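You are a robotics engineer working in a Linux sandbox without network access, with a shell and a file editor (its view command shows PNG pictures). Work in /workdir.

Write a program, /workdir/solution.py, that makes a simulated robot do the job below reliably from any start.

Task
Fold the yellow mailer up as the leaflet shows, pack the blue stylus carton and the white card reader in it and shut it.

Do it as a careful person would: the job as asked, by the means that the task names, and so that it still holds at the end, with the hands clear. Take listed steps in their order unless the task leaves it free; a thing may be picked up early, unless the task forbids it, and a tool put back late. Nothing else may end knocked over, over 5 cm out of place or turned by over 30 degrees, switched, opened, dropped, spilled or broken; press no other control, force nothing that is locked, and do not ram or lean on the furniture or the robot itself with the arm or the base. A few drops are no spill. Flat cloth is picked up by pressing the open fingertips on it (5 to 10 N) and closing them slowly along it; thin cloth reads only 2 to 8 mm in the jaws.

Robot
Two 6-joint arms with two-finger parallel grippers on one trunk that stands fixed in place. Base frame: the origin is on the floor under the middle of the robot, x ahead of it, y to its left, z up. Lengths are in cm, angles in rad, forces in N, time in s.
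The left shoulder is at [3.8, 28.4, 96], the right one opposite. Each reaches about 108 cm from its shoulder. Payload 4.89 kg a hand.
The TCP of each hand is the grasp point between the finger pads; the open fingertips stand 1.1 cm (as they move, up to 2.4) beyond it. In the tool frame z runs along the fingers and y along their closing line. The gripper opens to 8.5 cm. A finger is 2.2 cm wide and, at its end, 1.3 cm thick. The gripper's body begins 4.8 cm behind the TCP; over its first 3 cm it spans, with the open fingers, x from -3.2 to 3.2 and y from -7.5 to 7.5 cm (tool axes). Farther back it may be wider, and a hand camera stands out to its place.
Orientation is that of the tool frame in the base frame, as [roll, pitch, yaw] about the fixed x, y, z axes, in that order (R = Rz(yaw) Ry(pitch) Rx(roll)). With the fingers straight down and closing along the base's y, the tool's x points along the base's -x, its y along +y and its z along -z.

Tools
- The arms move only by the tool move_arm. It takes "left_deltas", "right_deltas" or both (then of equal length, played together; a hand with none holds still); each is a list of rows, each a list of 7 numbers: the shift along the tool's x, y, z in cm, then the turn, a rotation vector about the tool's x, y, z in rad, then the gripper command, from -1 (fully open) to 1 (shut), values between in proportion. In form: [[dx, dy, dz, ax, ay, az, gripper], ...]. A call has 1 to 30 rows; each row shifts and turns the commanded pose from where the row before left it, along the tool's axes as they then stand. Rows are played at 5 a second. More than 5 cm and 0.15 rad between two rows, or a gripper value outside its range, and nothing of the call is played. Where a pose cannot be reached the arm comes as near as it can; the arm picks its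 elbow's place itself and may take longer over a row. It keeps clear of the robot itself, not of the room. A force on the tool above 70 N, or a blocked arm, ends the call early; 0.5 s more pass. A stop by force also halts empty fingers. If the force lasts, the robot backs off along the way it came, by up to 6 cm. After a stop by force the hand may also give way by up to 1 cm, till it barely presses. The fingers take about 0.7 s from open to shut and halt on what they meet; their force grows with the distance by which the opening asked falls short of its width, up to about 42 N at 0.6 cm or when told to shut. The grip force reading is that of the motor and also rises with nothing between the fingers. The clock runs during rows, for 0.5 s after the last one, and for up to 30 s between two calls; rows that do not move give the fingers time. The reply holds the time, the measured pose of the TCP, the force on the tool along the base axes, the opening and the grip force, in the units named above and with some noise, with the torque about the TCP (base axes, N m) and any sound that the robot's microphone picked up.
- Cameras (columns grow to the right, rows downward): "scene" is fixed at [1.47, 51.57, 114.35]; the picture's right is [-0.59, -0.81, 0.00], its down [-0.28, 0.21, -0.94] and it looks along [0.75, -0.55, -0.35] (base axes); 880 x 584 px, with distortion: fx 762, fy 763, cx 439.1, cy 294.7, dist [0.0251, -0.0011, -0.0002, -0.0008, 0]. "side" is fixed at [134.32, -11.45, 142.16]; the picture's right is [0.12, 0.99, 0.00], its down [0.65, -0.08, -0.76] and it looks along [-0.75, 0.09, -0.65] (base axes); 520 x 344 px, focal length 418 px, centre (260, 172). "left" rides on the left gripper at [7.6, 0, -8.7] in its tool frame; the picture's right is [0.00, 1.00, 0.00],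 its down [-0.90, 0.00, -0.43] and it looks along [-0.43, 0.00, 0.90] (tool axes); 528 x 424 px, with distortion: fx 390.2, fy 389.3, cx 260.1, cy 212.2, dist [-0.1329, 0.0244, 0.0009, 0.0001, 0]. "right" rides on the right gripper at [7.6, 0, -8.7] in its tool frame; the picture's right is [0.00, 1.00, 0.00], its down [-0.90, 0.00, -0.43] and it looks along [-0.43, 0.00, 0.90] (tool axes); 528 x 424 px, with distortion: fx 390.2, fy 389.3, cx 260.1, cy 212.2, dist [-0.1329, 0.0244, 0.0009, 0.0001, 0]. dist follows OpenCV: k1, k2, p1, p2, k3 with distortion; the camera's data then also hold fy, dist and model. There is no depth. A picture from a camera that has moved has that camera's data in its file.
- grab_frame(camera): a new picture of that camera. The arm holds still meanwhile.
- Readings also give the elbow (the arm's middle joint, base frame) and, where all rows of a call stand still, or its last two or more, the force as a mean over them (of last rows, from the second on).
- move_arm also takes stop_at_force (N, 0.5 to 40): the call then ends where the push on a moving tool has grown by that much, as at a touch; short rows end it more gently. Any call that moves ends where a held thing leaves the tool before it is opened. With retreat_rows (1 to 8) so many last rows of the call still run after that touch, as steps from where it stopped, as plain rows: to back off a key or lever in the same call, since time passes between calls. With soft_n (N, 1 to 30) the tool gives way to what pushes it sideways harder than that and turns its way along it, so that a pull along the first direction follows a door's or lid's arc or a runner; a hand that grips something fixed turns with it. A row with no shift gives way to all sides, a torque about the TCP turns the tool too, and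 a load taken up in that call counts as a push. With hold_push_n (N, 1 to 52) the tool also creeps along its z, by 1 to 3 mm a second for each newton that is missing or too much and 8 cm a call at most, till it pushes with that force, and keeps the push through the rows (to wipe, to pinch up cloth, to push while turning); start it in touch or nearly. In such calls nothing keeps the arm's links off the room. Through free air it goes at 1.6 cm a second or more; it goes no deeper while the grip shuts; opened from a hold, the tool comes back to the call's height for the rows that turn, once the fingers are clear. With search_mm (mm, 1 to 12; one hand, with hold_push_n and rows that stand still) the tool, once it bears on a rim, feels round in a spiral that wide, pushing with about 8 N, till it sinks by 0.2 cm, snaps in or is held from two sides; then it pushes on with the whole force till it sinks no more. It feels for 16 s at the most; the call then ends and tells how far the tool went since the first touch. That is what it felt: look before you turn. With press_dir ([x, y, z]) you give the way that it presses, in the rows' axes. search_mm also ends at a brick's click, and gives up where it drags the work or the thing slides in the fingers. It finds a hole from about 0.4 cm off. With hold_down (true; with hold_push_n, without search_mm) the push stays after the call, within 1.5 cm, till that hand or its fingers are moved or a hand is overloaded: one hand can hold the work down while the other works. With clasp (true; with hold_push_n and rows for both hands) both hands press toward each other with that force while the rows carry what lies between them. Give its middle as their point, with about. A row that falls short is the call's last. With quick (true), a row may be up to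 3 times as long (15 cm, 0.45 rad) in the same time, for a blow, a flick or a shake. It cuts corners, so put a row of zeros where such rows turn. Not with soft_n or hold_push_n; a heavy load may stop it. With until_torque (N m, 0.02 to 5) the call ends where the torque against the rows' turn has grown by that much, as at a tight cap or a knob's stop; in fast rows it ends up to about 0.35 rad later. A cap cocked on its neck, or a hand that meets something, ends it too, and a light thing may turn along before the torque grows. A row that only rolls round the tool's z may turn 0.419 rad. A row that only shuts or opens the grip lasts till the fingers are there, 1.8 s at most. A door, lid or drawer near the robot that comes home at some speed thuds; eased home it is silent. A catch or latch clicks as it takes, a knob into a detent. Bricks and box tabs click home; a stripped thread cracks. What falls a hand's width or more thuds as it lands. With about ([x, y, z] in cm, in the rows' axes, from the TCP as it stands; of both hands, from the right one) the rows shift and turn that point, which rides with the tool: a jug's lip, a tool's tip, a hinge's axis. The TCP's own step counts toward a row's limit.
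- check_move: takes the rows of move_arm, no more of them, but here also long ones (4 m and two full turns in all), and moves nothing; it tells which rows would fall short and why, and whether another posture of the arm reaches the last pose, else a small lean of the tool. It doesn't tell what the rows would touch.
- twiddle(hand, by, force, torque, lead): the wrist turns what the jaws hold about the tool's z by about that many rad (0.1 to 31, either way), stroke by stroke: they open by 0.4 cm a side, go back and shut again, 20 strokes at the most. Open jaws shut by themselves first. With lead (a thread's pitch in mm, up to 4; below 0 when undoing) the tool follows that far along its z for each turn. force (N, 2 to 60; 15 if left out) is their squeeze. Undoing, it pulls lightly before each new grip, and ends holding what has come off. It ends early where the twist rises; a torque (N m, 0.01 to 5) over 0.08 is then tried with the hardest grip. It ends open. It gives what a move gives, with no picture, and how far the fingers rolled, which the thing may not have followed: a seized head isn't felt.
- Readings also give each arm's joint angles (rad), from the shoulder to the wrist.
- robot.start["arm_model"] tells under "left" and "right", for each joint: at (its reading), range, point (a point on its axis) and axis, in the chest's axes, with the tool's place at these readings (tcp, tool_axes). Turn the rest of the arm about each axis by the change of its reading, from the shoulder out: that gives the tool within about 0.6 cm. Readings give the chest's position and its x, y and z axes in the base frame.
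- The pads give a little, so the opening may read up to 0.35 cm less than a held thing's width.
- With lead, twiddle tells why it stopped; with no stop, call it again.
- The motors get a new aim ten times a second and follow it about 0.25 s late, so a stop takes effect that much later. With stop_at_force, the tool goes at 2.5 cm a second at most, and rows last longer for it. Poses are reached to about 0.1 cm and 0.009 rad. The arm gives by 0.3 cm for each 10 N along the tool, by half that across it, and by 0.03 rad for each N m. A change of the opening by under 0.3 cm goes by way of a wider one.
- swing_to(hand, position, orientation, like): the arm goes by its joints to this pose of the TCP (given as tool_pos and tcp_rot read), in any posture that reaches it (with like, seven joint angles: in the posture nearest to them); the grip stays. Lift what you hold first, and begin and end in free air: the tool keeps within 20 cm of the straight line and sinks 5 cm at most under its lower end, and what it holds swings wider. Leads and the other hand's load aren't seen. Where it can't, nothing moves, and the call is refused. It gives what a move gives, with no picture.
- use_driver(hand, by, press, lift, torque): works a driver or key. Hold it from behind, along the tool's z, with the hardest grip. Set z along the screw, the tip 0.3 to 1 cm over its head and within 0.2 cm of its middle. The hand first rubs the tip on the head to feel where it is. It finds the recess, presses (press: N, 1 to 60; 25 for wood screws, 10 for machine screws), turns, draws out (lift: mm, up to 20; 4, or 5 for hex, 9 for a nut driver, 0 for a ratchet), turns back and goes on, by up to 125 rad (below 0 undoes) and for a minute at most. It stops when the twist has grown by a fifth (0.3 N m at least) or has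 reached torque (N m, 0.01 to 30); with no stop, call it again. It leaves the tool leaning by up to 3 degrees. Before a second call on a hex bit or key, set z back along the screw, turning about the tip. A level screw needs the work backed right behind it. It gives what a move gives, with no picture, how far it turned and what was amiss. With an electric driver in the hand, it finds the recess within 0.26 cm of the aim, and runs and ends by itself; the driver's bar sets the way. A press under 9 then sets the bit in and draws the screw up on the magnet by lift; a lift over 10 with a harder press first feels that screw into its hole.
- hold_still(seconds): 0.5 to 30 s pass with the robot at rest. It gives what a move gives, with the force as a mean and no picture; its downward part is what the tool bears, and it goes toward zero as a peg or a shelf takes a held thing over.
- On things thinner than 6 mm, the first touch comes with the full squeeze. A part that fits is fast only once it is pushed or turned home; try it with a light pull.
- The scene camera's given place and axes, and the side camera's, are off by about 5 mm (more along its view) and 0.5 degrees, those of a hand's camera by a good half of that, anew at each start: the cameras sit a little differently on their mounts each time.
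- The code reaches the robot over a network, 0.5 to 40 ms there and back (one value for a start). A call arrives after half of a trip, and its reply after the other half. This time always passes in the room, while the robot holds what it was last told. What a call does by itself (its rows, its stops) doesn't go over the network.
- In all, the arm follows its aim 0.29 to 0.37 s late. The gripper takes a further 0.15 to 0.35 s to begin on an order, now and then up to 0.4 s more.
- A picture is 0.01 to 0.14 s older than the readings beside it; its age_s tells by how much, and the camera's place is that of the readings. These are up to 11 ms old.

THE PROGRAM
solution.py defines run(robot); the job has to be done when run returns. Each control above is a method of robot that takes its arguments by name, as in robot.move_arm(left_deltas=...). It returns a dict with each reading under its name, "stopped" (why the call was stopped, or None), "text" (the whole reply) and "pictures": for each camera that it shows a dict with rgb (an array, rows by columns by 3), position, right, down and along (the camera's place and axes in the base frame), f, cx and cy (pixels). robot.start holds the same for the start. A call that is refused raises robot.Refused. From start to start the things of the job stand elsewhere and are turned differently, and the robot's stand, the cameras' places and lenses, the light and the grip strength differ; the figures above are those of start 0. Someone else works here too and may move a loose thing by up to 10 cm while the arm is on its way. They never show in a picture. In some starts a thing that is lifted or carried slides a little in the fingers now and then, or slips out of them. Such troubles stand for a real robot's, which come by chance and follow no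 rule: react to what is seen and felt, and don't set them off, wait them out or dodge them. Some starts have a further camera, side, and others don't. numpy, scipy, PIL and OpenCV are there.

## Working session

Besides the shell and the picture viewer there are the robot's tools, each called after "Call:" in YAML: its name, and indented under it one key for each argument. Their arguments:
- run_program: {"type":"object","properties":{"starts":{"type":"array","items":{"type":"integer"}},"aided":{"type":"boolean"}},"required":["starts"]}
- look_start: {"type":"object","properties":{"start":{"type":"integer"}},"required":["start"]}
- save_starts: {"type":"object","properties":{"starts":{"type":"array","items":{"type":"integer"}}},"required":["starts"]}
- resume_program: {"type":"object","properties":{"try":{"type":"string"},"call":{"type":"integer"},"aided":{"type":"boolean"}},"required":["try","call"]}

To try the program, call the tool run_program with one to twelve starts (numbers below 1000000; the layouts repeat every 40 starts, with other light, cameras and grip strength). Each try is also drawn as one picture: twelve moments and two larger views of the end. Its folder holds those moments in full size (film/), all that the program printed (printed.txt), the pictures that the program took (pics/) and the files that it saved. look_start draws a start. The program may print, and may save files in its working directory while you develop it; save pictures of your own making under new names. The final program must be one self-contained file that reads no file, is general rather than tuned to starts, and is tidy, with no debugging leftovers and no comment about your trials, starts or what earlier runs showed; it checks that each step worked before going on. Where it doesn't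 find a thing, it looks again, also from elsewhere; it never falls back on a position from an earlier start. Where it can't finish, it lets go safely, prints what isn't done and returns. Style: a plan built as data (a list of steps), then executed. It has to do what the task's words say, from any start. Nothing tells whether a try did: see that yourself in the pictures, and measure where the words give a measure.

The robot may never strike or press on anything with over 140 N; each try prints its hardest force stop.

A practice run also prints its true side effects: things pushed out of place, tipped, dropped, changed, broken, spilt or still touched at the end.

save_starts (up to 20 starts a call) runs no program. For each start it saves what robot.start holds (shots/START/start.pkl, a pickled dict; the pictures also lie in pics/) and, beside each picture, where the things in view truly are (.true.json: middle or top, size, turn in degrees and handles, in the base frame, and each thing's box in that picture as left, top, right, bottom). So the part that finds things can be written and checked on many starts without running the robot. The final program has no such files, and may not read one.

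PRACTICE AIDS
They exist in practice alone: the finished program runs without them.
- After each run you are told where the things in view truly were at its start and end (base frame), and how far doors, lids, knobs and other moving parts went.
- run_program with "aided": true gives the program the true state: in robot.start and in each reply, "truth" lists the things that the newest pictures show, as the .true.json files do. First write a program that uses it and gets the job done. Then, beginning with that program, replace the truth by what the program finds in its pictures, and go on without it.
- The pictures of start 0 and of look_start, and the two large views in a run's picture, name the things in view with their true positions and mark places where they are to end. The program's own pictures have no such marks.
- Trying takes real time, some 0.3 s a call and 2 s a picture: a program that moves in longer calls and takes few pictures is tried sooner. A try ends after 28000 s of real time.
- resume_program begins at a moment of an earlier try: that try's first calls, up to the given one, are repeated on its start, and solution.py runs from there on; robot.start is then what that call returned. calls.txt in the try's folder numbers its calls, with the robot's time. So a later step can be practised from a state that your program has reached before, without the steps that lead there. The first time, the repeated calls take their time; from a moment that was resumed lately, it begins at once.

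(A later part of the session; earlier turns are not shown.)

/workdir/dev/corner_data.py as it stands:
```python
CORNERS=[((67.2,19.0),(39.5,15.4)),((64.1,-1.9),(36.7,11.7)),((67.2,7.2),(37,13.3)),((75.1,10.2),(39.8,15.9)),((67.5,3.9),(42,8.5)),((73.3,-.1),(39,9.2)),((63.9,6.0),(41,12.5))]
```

Call:
resume_program:
  try: "047_start54"
  call: 255
  aided: true

```text
start 54: the program ran to its end; ended at 817 s after 83 calls; force stops 0; side effects: none; picture: runs/053_start54/film.png
truly, at the start (base frame, cm): yellow mailer middle [72.5, -3.7, 74.1], turned -47.0 degrees; blue stylus carton middle [102.8, -3.6, 74.8], turned -25.0 degrees; yellow mailer inside top [72.8, -3.5, 74.3], turned -47.0 degrees; white card reader middle [94.9, -10.9, 74.8], turned 53.0 degrees; yellow mailer right front ear middle [73.9, -17.0, 74.1], turned to -0.0 degrees (shut 90.0, open 0.0); yellow mailer left inner wall middle [60.2, 9.6, 74.1], turned to -0.0 degrees (shut 90.0, open 0.0); yellow mailer right inner wall middle [84.8, -17.1, 74.1], turned to -0.0 degrees (shut 90.0, open 0.0); yellow mailer left wall top middle [62.3, 7.3, 74.1], turned to -0.0 degrees (shut 90.0, open 0.0); magnifying glass middle [70.0, -60.1, 82.9], turned -131.0 degrees; yellow mailer right wall top middle [82.6, -14.8, 74.1], turned to -0.0 degrees (shut 90.0, open 0.0); yellow mailer left back ear middle [71.0, 9.5, 74.1], turned to 0.0 degrees (shut 90.0, open 0.0); yellow mailer right outer wall middle [80.4, -12.4, 74.1], turned to -0.0 degrees (shut 90.0, open 0.0); yellow mailer left outer wall middle [64.5, 4.9, 74.1], turned to -0.0 degrees (shut 90.0, open 0.0); yellow mailer left lid wing middle [77.6, 14.3, 74.1], turned to 0.0 degrees (shut 90.0, open 0.0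); yellow mailer front wall middle [66.6, -9.2, 74.1], turned to 0.0 degrees (shut 90.0, open 0.0); paperback middle [93.1, -63.3, 90.9], turned -135.0 degrees
truly, at the end (base frame, cm): yellow mailer middle [63.4, 11.2, 74.1], turned -85.0 degrees; blue stylus carton middle [60.2, 11.1, 75.1], turned 95.0 degrees; yellow mailer inside top [63.8, 11.3, 74.3], turned -85.0 degrees; white card reader middle [65.4, 7.2, 77.6], turned -80.0 degrees; yellow mailer tuck flap middle [69.7, 11.8, 92.3], turned to 16.7 degrees (shut 90.0, open 0.0); yellow mailer left lid wing middle [68.7, 21.6, 84.9], turned to 0.2 degrees (shut 90.0, open 0.0); yellow mailer right lid wing middle [70.6, 2.0, 84.9], turned to -1.5 degrees (shut 90.0, open 0.0); yellow mailer left wall top middle [62.6, 19.7, 80.0], turned to 87.9 degrees (shut 90.0, open 0.0); yellow mailer right wall top middle [64.2, 2.7, 80.0], turned to 89.9 degrees (shut 90.0, open 0.0); yellow mailer right front ear middle [61.0, 2.4, 77.1], turned to 89.4 degrees (shut 90.0, open 0.0); yellow mailer left front ear middle [59.4, 19.4, 77.1], turned to 89.4 degrees (shut 90.0, open 0.0); yellow mailer lid middle [69.6, 11.8, 84.9], turned to -0.1 degrees (shut 90.0, open 0.0); yellow mailer left outer wall middle [62.5, 20.0, 77.1], turned to 89.4 degrees (shut 90.0, open 0.0); yellow mailer right outer wall middle [64.2, 2.4, 77.1], turned to 89.4 degrees (shut 90.0, open 0.0); yellow mailer left inner wall middle [62.6, 19.3, 77.2], turned to 91.4 degrees (shut 90.0, open 0.0); yellow mailer right inner wall middle [64.1, 3.1, 77.1], turned to 89.4 degrees (shut 90.0, open 0.0)
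truly, parts that move: yellow mailer right front ear turns from 90 (shut) to 0 (open) degrees: -0 at the start, -0 to 89.4 on the way, 89.4 at the end; yellow mailer left inner wall turns from 90 (shut) to 0 (open) degrees: -0 at the start, -0 to 91.4 on the way, 91.4 at the end; yellow mailer right inner wall turns from 90 (shut) to 0 (open) degrees: -0 at the start, -0 to 89.4 on the way, 89.4 at the end; yellow mailer left wall top turns from 90 (shut) to 0 (open) degrees: -0 at the start, -0 to 87.9 on the way, 87.9 at the end; yellow mailer right wall top turns from 90 (shut) to 0 (open) degrees: -0 at the start, -0 to 90.1 on the way, 89.9 at the end; yellow mailer left back ear turns from 90 (shut) to 0 (open) degrees: 0 at the start, 0 to 89.4 on the way, 89.4 at the end; yellow mailer right outer wall turns from 90 (shut) to 0 (open) degrees: -0 at the start, -0 to 89.4 on the way, 89.4 at the end; yellow mailer left outer wall turns from 90 (shut) to 0 (open) degrees: -0 at the start, -0 to 89.4 on the way, 89.4 at the end
#2 t660  front=84 back=84 tuck=17 feL=89 beL=89 outerL=89 topL=88 innerL=91 feR=89 beR=89 outerR=89 topR=90 innerR=89 @ 63.0 11.3 74.1 -87.0 0
    card r [ 94.9 -10.9  75.6] 53.0
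    card r [ 88.9 -14.8  75.6] 53.0
DROPPED 10 [15.7   1.48  0.8 ] -28.0 180
pack the card reader: the card reader is not in the fingers
    card r [65.3 -4.3 75.6] -115.0 tilt 180
   item err card reader 24 [-8.61  9.41 12.2 ]
   not seen card reader 26 6.0
   item err card reader 28 [-4.4   2.66  0.  ]
    card r [ 81.4 -18.7  75.6] -115.0 tilt 180
DROPPED 12 [13.35  0.6   0.8 ] 28.0 180
pack the card reader: the card reader is not in the fingers
    card r [64.3 -2.  75.6] -59.0 tilt 180
   item err card reader 52 [-7.55  7.17 12.18]
   not seen card reader 54 6.0
    card r [ 82.1 -18.   75.6] -59.0 tilt 180
#69 t794   @ 63.4 11.2 74.1 -85.0 0
DROPPED 6.5 [4.16 1.64 3.6 ] 5.0 90
pack the card reader: the card reader is not in the fingers
    card r [65.4  7.2 80.9] -80.0 tilt 90
   item err card reader 78 [-6.83 -5.96  6.8 ]
   item err card reader 80 [ 1.06 -1.78 -5.02]
```

```bash
cd /workdir; ls; ls dev; wc -l src/*; awk 'length>100' src/[abcd]_*.py; cat dev/mk.sh
```

```text
dev
pics
runs
shots
solution.py
src
start0
arms.py
clear.py
corner_data.py
corners.py
d1.py
d2.py
d3.py
d4.py
d_job_035.py
data.py
drop.py
e1.py
e2.py
e3.py
e4.py
ed.py
evali.py
evalr.py
evalv.py
fake.py
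fake2.py
force.py
job1.py
job1_034.py
kin.py
lay.py
lib0.py
mk.sh
mkres.py
mont.py
plan.py
r.py
res.py
res_data.py
sol_044.py
sol_045.py
src_043
src_044
src_045
summ.py
trace.py
true_eyes.py
vis.py
watch.py
who.py
x1.py
x1base.py
x2.py
x3.py
  265 src/a_geom.py
  109 src/b_rig.py
  484 src/c_eyes.py
 1022 src/d_job.py
   42 src/dev_truth.py
 1922 total
#!/bin/bash
# mk.sh aided | dev | final
cd /workdir
case $1 in
 aided) cat src/a_geom.py src/b_rig.py dev/corner_data.py dev/true_eyes.py src/d_job.py src/dev_truth.py "${@:2}" > solution.py;;
 dev) cat src/a_geom.py src/b_rig.py src/c_eyes.py src/d_job.py src/dev_truth.py dev/watch.py "${@:2}" > solution.py;;
 final) cat src/a_geom.py src/b_rig.py src/c_eyes.py src/d_job.py > solution.py;;
esac
python3 -c "import ast;ast.parse(open('solution.py').read())"
```

```bash
cd /workdir; cat src/d_job.py | sed -n 1,520p
```

```text
# ---------------------------------------------------------------- working at the mailer

REST = {side: viewing(vec(0, 2, 2), lean(10, -8, 55, side), 46.5) for side in NAME}
OVER_TRAY = viewing(vec(0, -0.5, 2), lean(0, 12), 36)
RIGHT_ARM_BASE = vec(6, -42)
EASY_REACH, FULL_REACH = 89, 108
USUAL_TABLE_HEIGHT = 75
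VIEW_SLACK = 8  # a hand may fall this far short of a place from which it only looks
LIFTED = 17  # a flap folded this far has room for a finger under it


def reach_to(point):
    return norm(point[:2] - RIGHT_ARM_BASE)


def holding(point, R, width):
    """The pose with the lower fingertip corner on the flat card."""
    rise = abs(R[2, 0]) * PAD_WIDTH / 2 + abs(R[2, 1]) * (width / 2 + PAD_THICK)
    return tips_at(vec(*point, CARD + rise), R, width)


def above_table(pose, gap=0.15):
    """The pose drawn back so far that the shut fingertips clear the table by gap."""
    lowest = (pose.p + pose.R[:, 2] * tip_reach(0))[2] - tip_extent(pose.R, Z)
    return shifted(pose, pose.R[:, 2] * max(0, gap - lowest) / pose.R[2, 2])


def side_wall(side):
    return ("outer", side), ("top", side), ("inner", side)


class Station:
    """The robot at the table: what it knows of the mailer, and moves in the mailer's frame."""

    def __init__(self, robot):
        self.rig = Rig(robot)
        self.eyes = Eyes(self.rig)
        self.corner = None  # the table's corner nearest to the robot
        self.bench = None  # the blank as it should lie for the work
        self.mailer = None
        self.places = {}  # where the things were last seen
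        self.stowed = {}  # the same in the mailer's frame, for those seen in its tray
        self.carried = set()  # the things that have been on their way to the tray
        self.jolted = False  # whether the lid has been worked on since the last look into the tray
        self.holder = None  # the hand that last took hold of the mailer
        self.pinches = dict.fromkeys(NAME, 0)  # how often each wing has been squeezed

    def fold(self, name):
        return self.mailer.folds[name]

    def rolled(self, side):
        outer, top, inner = map(self.fold, side_wall(side))
        return outer > 80 and top + inner > 145

    def on_face(self, folds, name, radius, along, R):
        return tips_on(*self.mailer.refolded(folds).spot(name, radius, along), R)

    def aim(self, side):
        return self.mailer.to_own(self.rig.aim[side])

    def in_base(self, side, path):
        return {side: [self.mailer.to_base(pose) for pose in path]}

    def travel(self, side, *path, speed=FAST):
        self.rig.travel(self.in_base(side, path), speed)

    def stroke(self, side, path, speed=SLOW):
        stopped = self.rig.play(self.in_base(side, path), speed)
        if stopped:
            raise Failed(stopped)

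    def ease(self, side, *path):
        """Moves where nothing should be, ready to stop at a touch."""
        if self.rig.feel(self.in_base(side, path), 10):
            raise Failed("something is in the way")

    def rest(self, *sides):
        paths = {}
        for side in sides:
            aim, goal = self.rig.aim[side], self.bench.to_base(REST[side])
            if norm(aim.p - goal.p) > 0.5:
                paths[side] = [shifted(aim, Z * max(0, self.bench.origin[2] + 14 - aim.p[2])), goal]
        if paths:
            self.rig.travel(paths, slack=VIEW_SLACK)

    def overlook(self, points, back):
        """Pictures of these points of the table from high up, one for each hand named."""
        R = turn(Z, -90) @ lean(0, back)
        self.rig.travel({side: [shifted(self.rig.aim[side], 4 * Z), viewing(point, R, 55)]
                         for side, point in points.items()}, slack=VIEW_SLACK)
        return [self.eyes.view(side) for side in points]

    def glance(self, side, expected=None):
        """Looks at the mailer with the hand that is free."""
        self.rest(side)
        seen = self.eyes.refit([self.eyes.view(side)], self.mailer, expected or {})
        if not seen:
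            raise Failed("the mailer is not to be seen")
        self.mailer = seen

    def look(self, expected=None):
        """Looks with both hands at the mailer, and at the things that lie near it."""
        self.rest(LEFT, RIGHT)
        views = [self.eyes.view(side) for side in NAME]
        seen = self.eyes.refit(views, self.mailer, expected or {})
        if not seen:
            views = self.overlook({s: self.bench.origin + (6, -14 * s, 0) for s in NAME}, 14)
            seen = self.eyes.refit(views, self.mailer, expected or {})
        if not seen:
            raise Failed("the mailer is not to be seen")
        self.mailer = seen
        for item in self.crowding(seen.footprint(), 14):
            place = self.places[item]
            self.places[item] = spotted(views, item, seen.origin, place.middle, 12) or place

    def crowding(self, keep_off, room):
        """The things on the table that are nearer than room to these points."""
        tree = cKDTree(keep_off)
        return [item for item, place in self.places.items()
                if item not in self.stowed and tree.query(footprint(item, place))[0].min() < room]

    def land(self, side, pose, force):
        """Sets a hand down from just above pose and lets it go on pressing."""
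        self.ease(side, shifted(pose, 0.8 * Z))
        self.stroke(side, [shifted(pose, -0.25 * Z)], 2 * CREEP)
        self.keep_down(side, force)

    def keep_down(self, side, force):
        self.rig.push_down(side, force, hold_down=True)
        self.rig.adopt(side)

    def confirm_hold(self, side):
        """Looks with the free hand whether the mailer still lay where the other one took it."""
        before, self.holder = self.mailer, side
        self.glance(-side)
        if not self.mailer.lies_as(before, 1, 5):
            raise Failed("the mailer has moved")

    def hold(self, side, point, R, width=OPEN):
        """Holds the blank down with both fingertips of a hand."""
        pose, clear = holding(point, R, width), 5 if self.fold("front") > 9 else 2
        self.travel(side, shifted(pose, 14 * Z), shifted(pose, clear * Z))
        self.land(side, pose, 35)
        self.confirm_hold(side)

    def let_go(self, side):
        """Takes the weight off a hand that presses down."""
        self.stroke(side, [shifted(self.aim(side), 4.5 * Z)] * 3, BRISK)
        self.rig.adopt(side)

    def leave(self, side):
        """Lets go of the tray's rim and moves off to that side."""
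        self.let_go(side)
        self.travel(side, shifted(self.aim(side), vec(6 * side, 0, 5)))

    def clamp(self, side):
        """Grips a rolled side wall and presses the tray down by it."""
        grip = tips_at((8.5 * side, -2, 3), lean(0, -17, 0, side))
        self.travel(side, opened(drawn_back(grip, 11), 3), opened(drawn_back(grip, 4.5), 3))
        self.ease(side, opened(grip, 3))
        self.stroke(side, [grip] * 5)
        self.keep_down(side, 20)
        self.confirm_hold(side)

    def unclamp(self, side):
        self.stroke(side, [opened(self.aim(side), 3)] * 4)
        self.travel(side, drawn_back(self.aim(side), 7), speed=BRISK)

    def put_back(self):
        """Sets what the right hand still carries down where it was taken."""
        self.rig.adopt(RIGHT)
        if self.rig.has_grip():
            down, up = opened(self.rig.taken_at, 0), self.rig.aim[RIGHT]
            above = shifted(down, (up.p[2] - down.p[2]) * Z)
            self.rig.play({RIGHT: [up, above, shifted(down, 2 * Z)]}, 3)
            self.rig.feel({RIGHT: [down, down]}, 5)
        self.rig.taken_at = None

    def withdraw(self):
        """Lets go and draws both hands back along their fingers, the one that holds down last."""
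        if self.rig.taken_at:
            self.put_back()
        for side in sorted(NAME, key=lambda side: side == self.holder):
            self.rig.adopt(side)
            pose = opened(self.rig.aim[side], min(OPEN, self.rig.pose(side).width + 1.5))
            if pose.p[2] < USUAL_TABLE_HEIGHT + 25:
                self.rig.play({side: [pose] * 4 + [drawn_back(pose, 9)]}, BRISK)


# ---------------------------------------------------------------- laying out

class Layout(Station):
    """Finds the blank and the things, and slides them to where both hands can work."""

    def survey(self):
        """Looks over the table from high up for the blank, the table's corner and the things."""
        for ahead in (62, 70, 55):
            middle = vec(ahead, 4, USUAL_TABLE_HEIGHT)
            views = self.overlook({side: middle - 17 * side * Y for side in NAME}, 14)
            blank = self.eyes.find_blank(views, Mailer(middle - 4 * Y, 0))
            corner = table_corner(views, blank.origin) if blank else None
            if corner is not None:
                break
        else:
            raise Failed("the blank is not to be seen")
        self.mailer, self.corner = blank, corner
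        inset = ramp(corner[0], (41, 46), (19.5, 18))
        self.bench = Mailer((corner[0] + inset, corner[1], blank.origin[2]), -90)
        self.search(ITEMS)

    def search(self, items):
        """Looks over the table, from one place after another, until it has seen these things."""
        missing = list(items)
        for offset in ((50, -22), (36, -14), (60, -10), (58, -34), (25, 4)):
            point = vec(*(self.corner + offset), self.bench.origin[2])
            views = self.overlook({RIGHT: point}, ramp(reach_to(point), (92, 110), (-5, -20)))
            for item in list(missing):
                if place := spotted(views, item, self.mailer.origin, point + item.size[2] * Z, 28):
                    self.places[item] = place
                    missing.remove(item)
            if not missing:
                return
        raise Failed(f"the {missing[0].name} is not to be seen")

    def has_found_all(self):
        return len(self.places) == len(ITEMS)

    def find(self, item):
        """Looks at a thing from close by; where it is not, looks over the table for it."""
        for _ in range(4):
            middle = vec(*self.places[item].middle[:2], self.bench.origin[2] + item.size[2])
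            pose = viewing(middle, self.reaching(middle, 94), 36)
            self.rig.travel({RIGHT: [pose]}, slack=VIEW_SLACK)
            place = spotted([self.eyes.view(RIGHT)], item, self.mailer.origin, middle, 12)
            if not place:
                self.search([item])
                continue
            self.places[item] = place
            if norm(place.middle - middle) < 5:
                return place
        raise Failed(f"the {item.name} is not to be seen")

    def lies_square(self, slack=1.0):
        """Whether the mailer is at the bench, with the table under the places to hold it down."""
        holds = [self.mailer.point(vec(10.5 * side, -5.5, 0))[:2] - self.corner
                 for side in NAME if not self.rolled(LEFT)]
        return (self.mailer.lies_as(self.bench, 1.5 * slack, 4 * slack)
                and all(ahead - abs(aside) > 1.6 - 0.3 * slack for ahead, aside in holds))

    def next_slide(self):
        """The mailer's poses on the next leg to the bench: first across, then turning."""
        middle, yaw = vec(0, 6, 0), self.mailer.yaw
        start, end = self.mailer.point(middle), self.bench.point(middle)
        swing = np.clip(wrap(self.bench.yaw - yaw), -65, 65) * (norm(end - start) < 5)
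        return [Mailer(start + share * (end - start) - turn(Z, yaw + share * swing) @ middle,
                       yaw + share * swing, self.mailer.folds) for share in np.linspace(0, 1.2, 13)]

    def sliding_tips(self, heading):
        """Where the fingertips bear on the mailer to slide it, while it is turned by heading."""
        if max(self.mailer.folds.values()) > LIFTED:
            points = {side: self.mailer.spot(("top", side), 0.35, -1.5)[0] if self.rolled(side)
                      else vec(11.5 * side, -0.8, CARD) for side in NAME}
            return {side: tips_on(points[side], Z, lean(8, -12, 0, side)) for side in NAME}
        pairs = [((11.5, 0), (-11.5, 0)), ((11, 8), (-11, -2)), ((6.5, 14), (-7, -7)),
                 ((0, 16), (0, -7.5)), ((-6.5, 14), (7, -7)), ((-11, 8), (11, -2))]
        pair = max(pairs + [pair[::-1] for pair in pairs],
                   key=lambda pair: heading[1, :2] @ unit(np.subtract(*pair)))
        return {side: tips_at(vec(*point, CARD), heading.T @ turn(Z, -90) @ UPRIGHT)
                for side, point in zip((LEFT, RIGHT), pair)}

    def slide(self, poses):
        """Slides the mailer along these poses under the fingertips of both hands."""
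        tips, first, last = self.sliding_tips(poses[len(poses) // 2].R), poses[0], poses[-1]

        def paths(*stages):
            return {side: [at.to_base(shifted(tips[side], height * Z)) for at, height in stages]
                    for side in NAME}

        self.rig.travel(paths((first, 12), (first, 2.5)))
        if not self.rig.feel(paths((first, -2)), 5):
            raise Failed("the mailer is not where it was seen")
        level = np.mean([first.to_own(self.rig.pose(side)).p[2] - tips[side].p[2] for side in NAME])
        self.rig.play(paths(*((at, level - 0.5) for at in (first, *poses, last))), 1.2)
        self.rig.travel(paths((last, 3)), BRISK)
        self.mailer = poses[-3]

    def lay_square(self):
        for _ in range(8):
            if self.lies_square():
                return
            self.make_room(np.vstack([at.footprint() for at in self.next_slide()[::2]]), 1.5)
            self.slide(self.next_slide())
            self.look()

    def calibrate(self):
        """Feels the table's height and learns from the flat blank how the cameras sit."""
        views, levels = [], []
        self.rest(LEFT, RIGHT)
        for side in NAME:
            views.append(self.eyes.view(side))
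            for twist, distance in ((100, 32), (10, 25), (-80, 32)):
                pose = viewing(vec(8 * side, 6, 0), lean(0, 5, twist, side), distance)
                self.rig.travel(self.in_base(side, [pose]), slack=VIEW_SLACK)
                views.append(self.eyes.view(side))
            tips = tips_at((2 * side, 2, 0), UPRIGHT)
            self.travel(side, shifted(tips, 10 * Z), shifted(tips, 2.5 * Z))
            if not self.rig.feel(self.in_base(side, [shifted(tips, -2 * Z)]), 4, 0.3):
                raise Failed("the table is not where it was seen")
            levels.append(self.rig.pose(side).p[2] - tip_reach(0) - CARD)
            self.rest(side)
        if np.ptp(levels) > 0.35:
            raise Failed("the hands felt different heights")
        self.bench.origin[2] = self.mailer.origin[2] = np.mean(levels)
        for item, place in self.places.items():
            place.middle[2] = np.mean(levels) + item.size[2]
        self.mailer = self.eyes.calibrate(views, self.mailer)

    def reaching(self, point, lean_from):
        """An orientation for the right hand at point, leaning out as far as the reach needs."""
        ahead, aside = point[:2] - RIGHT_ARM_BASE
        beyond = np.clip(reach_to(point), lean_from, FULL_REACH) - lean_from
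        return turn(Z, np.degrees(np.arctan2(aside, ahead)) - 90) @ lean(0, -2.25 * beyond)

    def awkwardness(self, middle):
        """How far a thing here is beyond the right hand's easy reach or too near the raised lid."""
        wing = self.bench.point(vec(12.5, 6, 0))
        return max(reach_to(middle) - EASY_REACH, 21 - norm(middle[:2] - wing[:2]))

    def way_aside(self, item, keep_off, room):
        """Shifts that take a thing, round what is in its way, to a free and handy place."""
        middle, shape = self.places[item].middle[:2], footprint(item, self.places[item])
        other = next(cKDTree(footprint(*pair)) for pair in self.places.items() if pair[0] != item)
        mailer, keep_off = cKDTree(self.mailer.footprint()), cKDTree(keep_off)

        def gaps(shift):
            """To the other thing, the mailer, the table's edge and the limit of reach."""
            moved = shape + shift
            return vec(other.query(moved)[0].min(), mailer.query(moved)[0].min(),
                       ((moved - self.corner) @ unit(vec(1, 1))).min(),
                       105 - reach_to(middle + shift))

        def drawback(shift):
            lacks = vec(4.5 - other.query(shape + shift)[0].min(),
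                        room + 1.5 - keep_off.query(shape + shift)[0].min(),
                        middle[1] + shift[1] - self.corner[1] + 8,
                        self.awkwardness(middle + shift) + 1.5)
            return np.maximum(0, lacks) @ (10, 10, 10, 15)

        least = np.minimum(2, gaps((0, 0)) - 0.2)
        frontier, ways = [(0.0, [(0, 0)])], {}
        while frontier and frontier[0][0] < 50:
            length, way = heapq.heappop(frontier)
            if way[-1] not in ways and (gaps(way[-1]) >= least).all():
                ways[way[-1]] = length + drawback(way[-1]), way
                for step in itertools.product((-2, 0, 2), repeat=2):
                    longer = way + [tuple(np.add(way[-1], step))]
                    heapq.heappush(frontier, (length + norm(step), longer))
        return [vec(*shift, 0) for shift in min(ways.values())[1]]

    def drag(self, item, touch, way):
        """Sets the fingertips on a thing and draws it along by the shifts in way."""
        self.rig.travel({RIGHT: [drawn_back(touch, 11), shifted(touch, 5 * Z)]})
        met = self.rig.feel({RIGHT: [shifted(touch, -1.0 * Z)]}, 3)
        above = self.rig.pose(RIGHT).p[2] - touch.p[2]
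        if not met or above > 2:
            raise Failed(f"the {item.name} is not where it was seen")
        pressed = shifted(touch, (above - 0.4) * Z)
        self.rig.play({RIGHT: [shifted(pressed, shift) for shift in (way[0], *way, way[-1])]}, 1.0)
        lifted = shifted(touch, way[-1] + 2 * Z)
        self.rig.travel({RIGHT: [lifted, drawn_back(lifted, 10)]})

    def draw_aside(self, item, keep_off, room):
        middle, yaw = self.places[item]
        if norm((middle - self.mailer.origin)[:2]) < TRAY_RADIUS:
            raise Failed(f"the {item.name} lies on the mailer")
        half = turn(Z, yaw) @ X * (item.size[0] / 2 - 1.5)
        top = min((middle + share * half for share in span(-1, 1, 0.25)),
                  key=lambda spot: norm(spot - middle) + 10 * max(102, reach_to(spot)))
        way = self.way_aside(item, keep_off, room)
        farthest = max((top + shift for shift in way), key=reach_to)
        self.drag(item, tips_on(top, Z, self.reaching(farthest, 88)), way)
        self.places[item] = Place(middle + way[-1], yaw)

    def make_room(self, keep_off, room):
        for item in self.crowding(keep_off, room):
            self.rest(LEFT)
            self.find(item)
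            if item in self.crowding(keep_off, room):
                self.draw_aside(item, np.vstack([keep_off, self.bench.footprint()]), max(room, 5))
                self.find(item)
            self.look()

    def clear_bench(self):
        self.make_room(self.mailer.footprint(), 6)

    def bench_is_clear(self):
        return not self.crowding(self.mailer.footprint(), 3.5)

    def get_ready(self):
        """Puts right what someone may have moved since the mailer was laid out."""
        if not self.lies_square(3.5):
            self.lay_square()
        if not self.rolled(RIGHT):
            self.make_room(self.mailer.footprint(), 3)


# ---------------------------------------------------------------- folding the tray

class Folding(Station):
    """Raises the walls. One hand holds the blank down while the other bends the card."""

    def at_edge(self, name, angle, along, R, press, depth=0.0):
        """The pose with the side of the fingertips against a flap's free edge."""
        edge, out = self.mailer.refolded({name: angle}).edge(name, along)
        outward = R[:, 0] * np.sign(R[:, 0] @ vec(*PANELS[name].out, 0))
        return tips_at(edge - press * out + depth * R[:, 2] + outward * PAD_WIDTH / 2, R)

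    def pry(self, side, name, along, R, top):
        """Lifts a flat flap by the friction of a fingertip that presses against its edge."""
        if self.fold(name) >= LIFTED:
            return
        start = 0 if self.fold(name) < 9 else self.fold(name) - 5

        def at(angle, press):
            return self.at_edge(name, angle, along, R, press)

        self.travel(side, shifted(at(start, -1), 9 * Z), shifted(at(start, -1), 2.5 * Z))
        self.travel(side, at(start, -1), speed=SLOW)
        self.stroke(side, [at(start, 0.7)] * 3, 0.3)
        arc = [*(start + vec(1.5, 3, 5, 7.5)), *span(start + 10, top, 4), top]
        self.stroke(side, [at(a, ramp(a - start, (0, 10), (0.7, 0.95))) for a in arc]
                    + [at(top, -0.8), at(top, -3)])
        self.glance(side, {name: 28})
        if self.fold(name) < LIFTED:
            raise Failed("the flap did not come up")

    def overfold(self, side, at, start, end, times):
        """Bends a wall far past upright, so that it springs back to about upright."""
        for _ in range(times):
            self.stroke(side, [at(a) for a in span(start, 130, 6)], 1.2)
            self.stroke(side, [at(a) for a in (*span(130, end, 5), end, end)])
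            self.stroke(side, [at(a) for a in span(end, 76, 8)], BRISK)
            start = 76

    def raise_front(self):
        def hooking(angle):
            press = ramp(angle, (45, 60), (0.25, 0))
            return above_table(self.at_edge("front", angle, 3.2, lean(0, -30), press, 1.4))

        def pushing(angle):
            R = lean(ramp(angle, (90, 150), (0, 8)), ramp(angle, (140, 170), (-30, -18)))
            return self.on_face({"front": angle}, "front", 4.3, 3.2, R)

        self.hold(LEFT, (-1, 2.8), lean(0, 25))
        self.pry(RIGHT, "front", 3.2, lean(), 75)
        start = min(self.fold("front"), 55)
        before = shifted(hooking(start), -1.8 * Y)
        self.travel(RIGHT, shifted(before, 8 * Z), shifted(before, 4 * Z))
        self.travel(RIGHT, before, speed=BRISK)
        self.stroke(RIGHT, [hooking(a) for a in span(start, 58, 4)])
        self.overfold(RIGHT, pushing, 62, 164, 2)
        self.travel(RIGHT, shifted(pushing(76), vec(2, -3, 3)), shifted(pushing(76), vec(9, -3, 6)))
        self.rest(RIGHT)
        self.let_go(LEFT)

    def swing_back_up(self, back_hold):
        """Takes the tuck flap between the fingers and swings lid and back wall up by it."""
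        R, gap, depth = lean(0, 0, 90, LEFT), 5.5, 2.3

        def hooking(angle):
            edge, out = self.mailer.refolded({"tuck": angle}).edge("tuck", 2)
            press = ramp(angle, (60, 85), (0.25, 0))
            return tips_at(edge - press * out - depth * Z - Y * gap / 2, R, gap)

        def pinching(angle):
            mailer = self.mailer.refolded({"back": angle, "lid": 0, "tuck": max(0, 86 - angle)})
            point, normal = mailer.spot("tuck", PANELS["tuck"].length - depth + 0.2, 2)
            return tips_at(point - normal * CARD / 2, mailer.placing("tuck")[0] @ turn(X, -90) @ R)

        self.hold(RIGHT, (0.5, 0.5), lean(30, 0, 90), 4)
        self.pry(LEFT, "tuck", 0, lean(), 75)
        start = self.fold("tuck")
        before = shifted(hooking(start), 1.1 * Y)
        self.travel(LEFT, shifted(before, 12 * Z), shifted(before, 5 * Z))
        self.travel(LEFT, before, speed=BRISK)
        self.stroke(LEFT, [hooking(a) for a in span(start, 86, 4)])
        self.stroke(LEFT, [between(hooking(86), pinching(0), min(1, share))
                           for share in span(0.3, 1.7, 0.25)])
        self.let_go(RIGHT)
        self.travel(RIGHT, shifted(back_hold, 3 * Z), shifted(back_hold, 1.5 * Z))
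        self.land(RIGHT, back_hold, 35)
        self.stroke(LEFT, [pinching(a) for a in (*span(0, 130, 4), 130, *span(130, 72, 6))], 1.7)
        self.stroke(LEFT, [opened(pinching(72), 5)] * 5)
        self.travel(LEFT, shifted(self.aim(LEFT), 6 * Z), shifted(self.aim(LEFT), vec(-18, -6, 8)))
        self.glance(LEFT, {"front": self.fold("front"), "back": 58, "tuck": 15})
        if self.fold("back") < 45:
            raise Failed("the back wall did not come up")

    def raise_back(self):
        def pushing(angle):
            R = lean(ramp(angle, (70, 110), (22, 10)),
                     ramp(angle, (55, 90, 110, 140, 165), (28, 20, 15, 0, -5)), 0, LEFT)
            radius = ramp(angle, (70, 110, 130), (15, 7, 4.5))
            return self.on_face({"back": angle}, "back", radius, 0, R)

        back_hold = (14.2, 1), lean(40, 0, 90), 6
        if self.fold("back") < 45:
            self.swing_back_up(holding(*back_hold))
        else:
            self.hold(RIGHT, *back_hold)
        start = min(self.fold("back"), 80) - 10
        first, last = pushing(start), pushing(72)
        self.travel(LEFT, shifted(first, vec(-18, -3, 6)), shifted(first, -14 * X), first)
        self.overfold(LEFT, pushing, start, 162, 3)
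        self.travel(LEFT, shifted(last, 0.5 * Y), shifted(last, vec(-18, 0.5, 3)))
        self.rest(LEFT)
        self.let_go(RIGHT)
```

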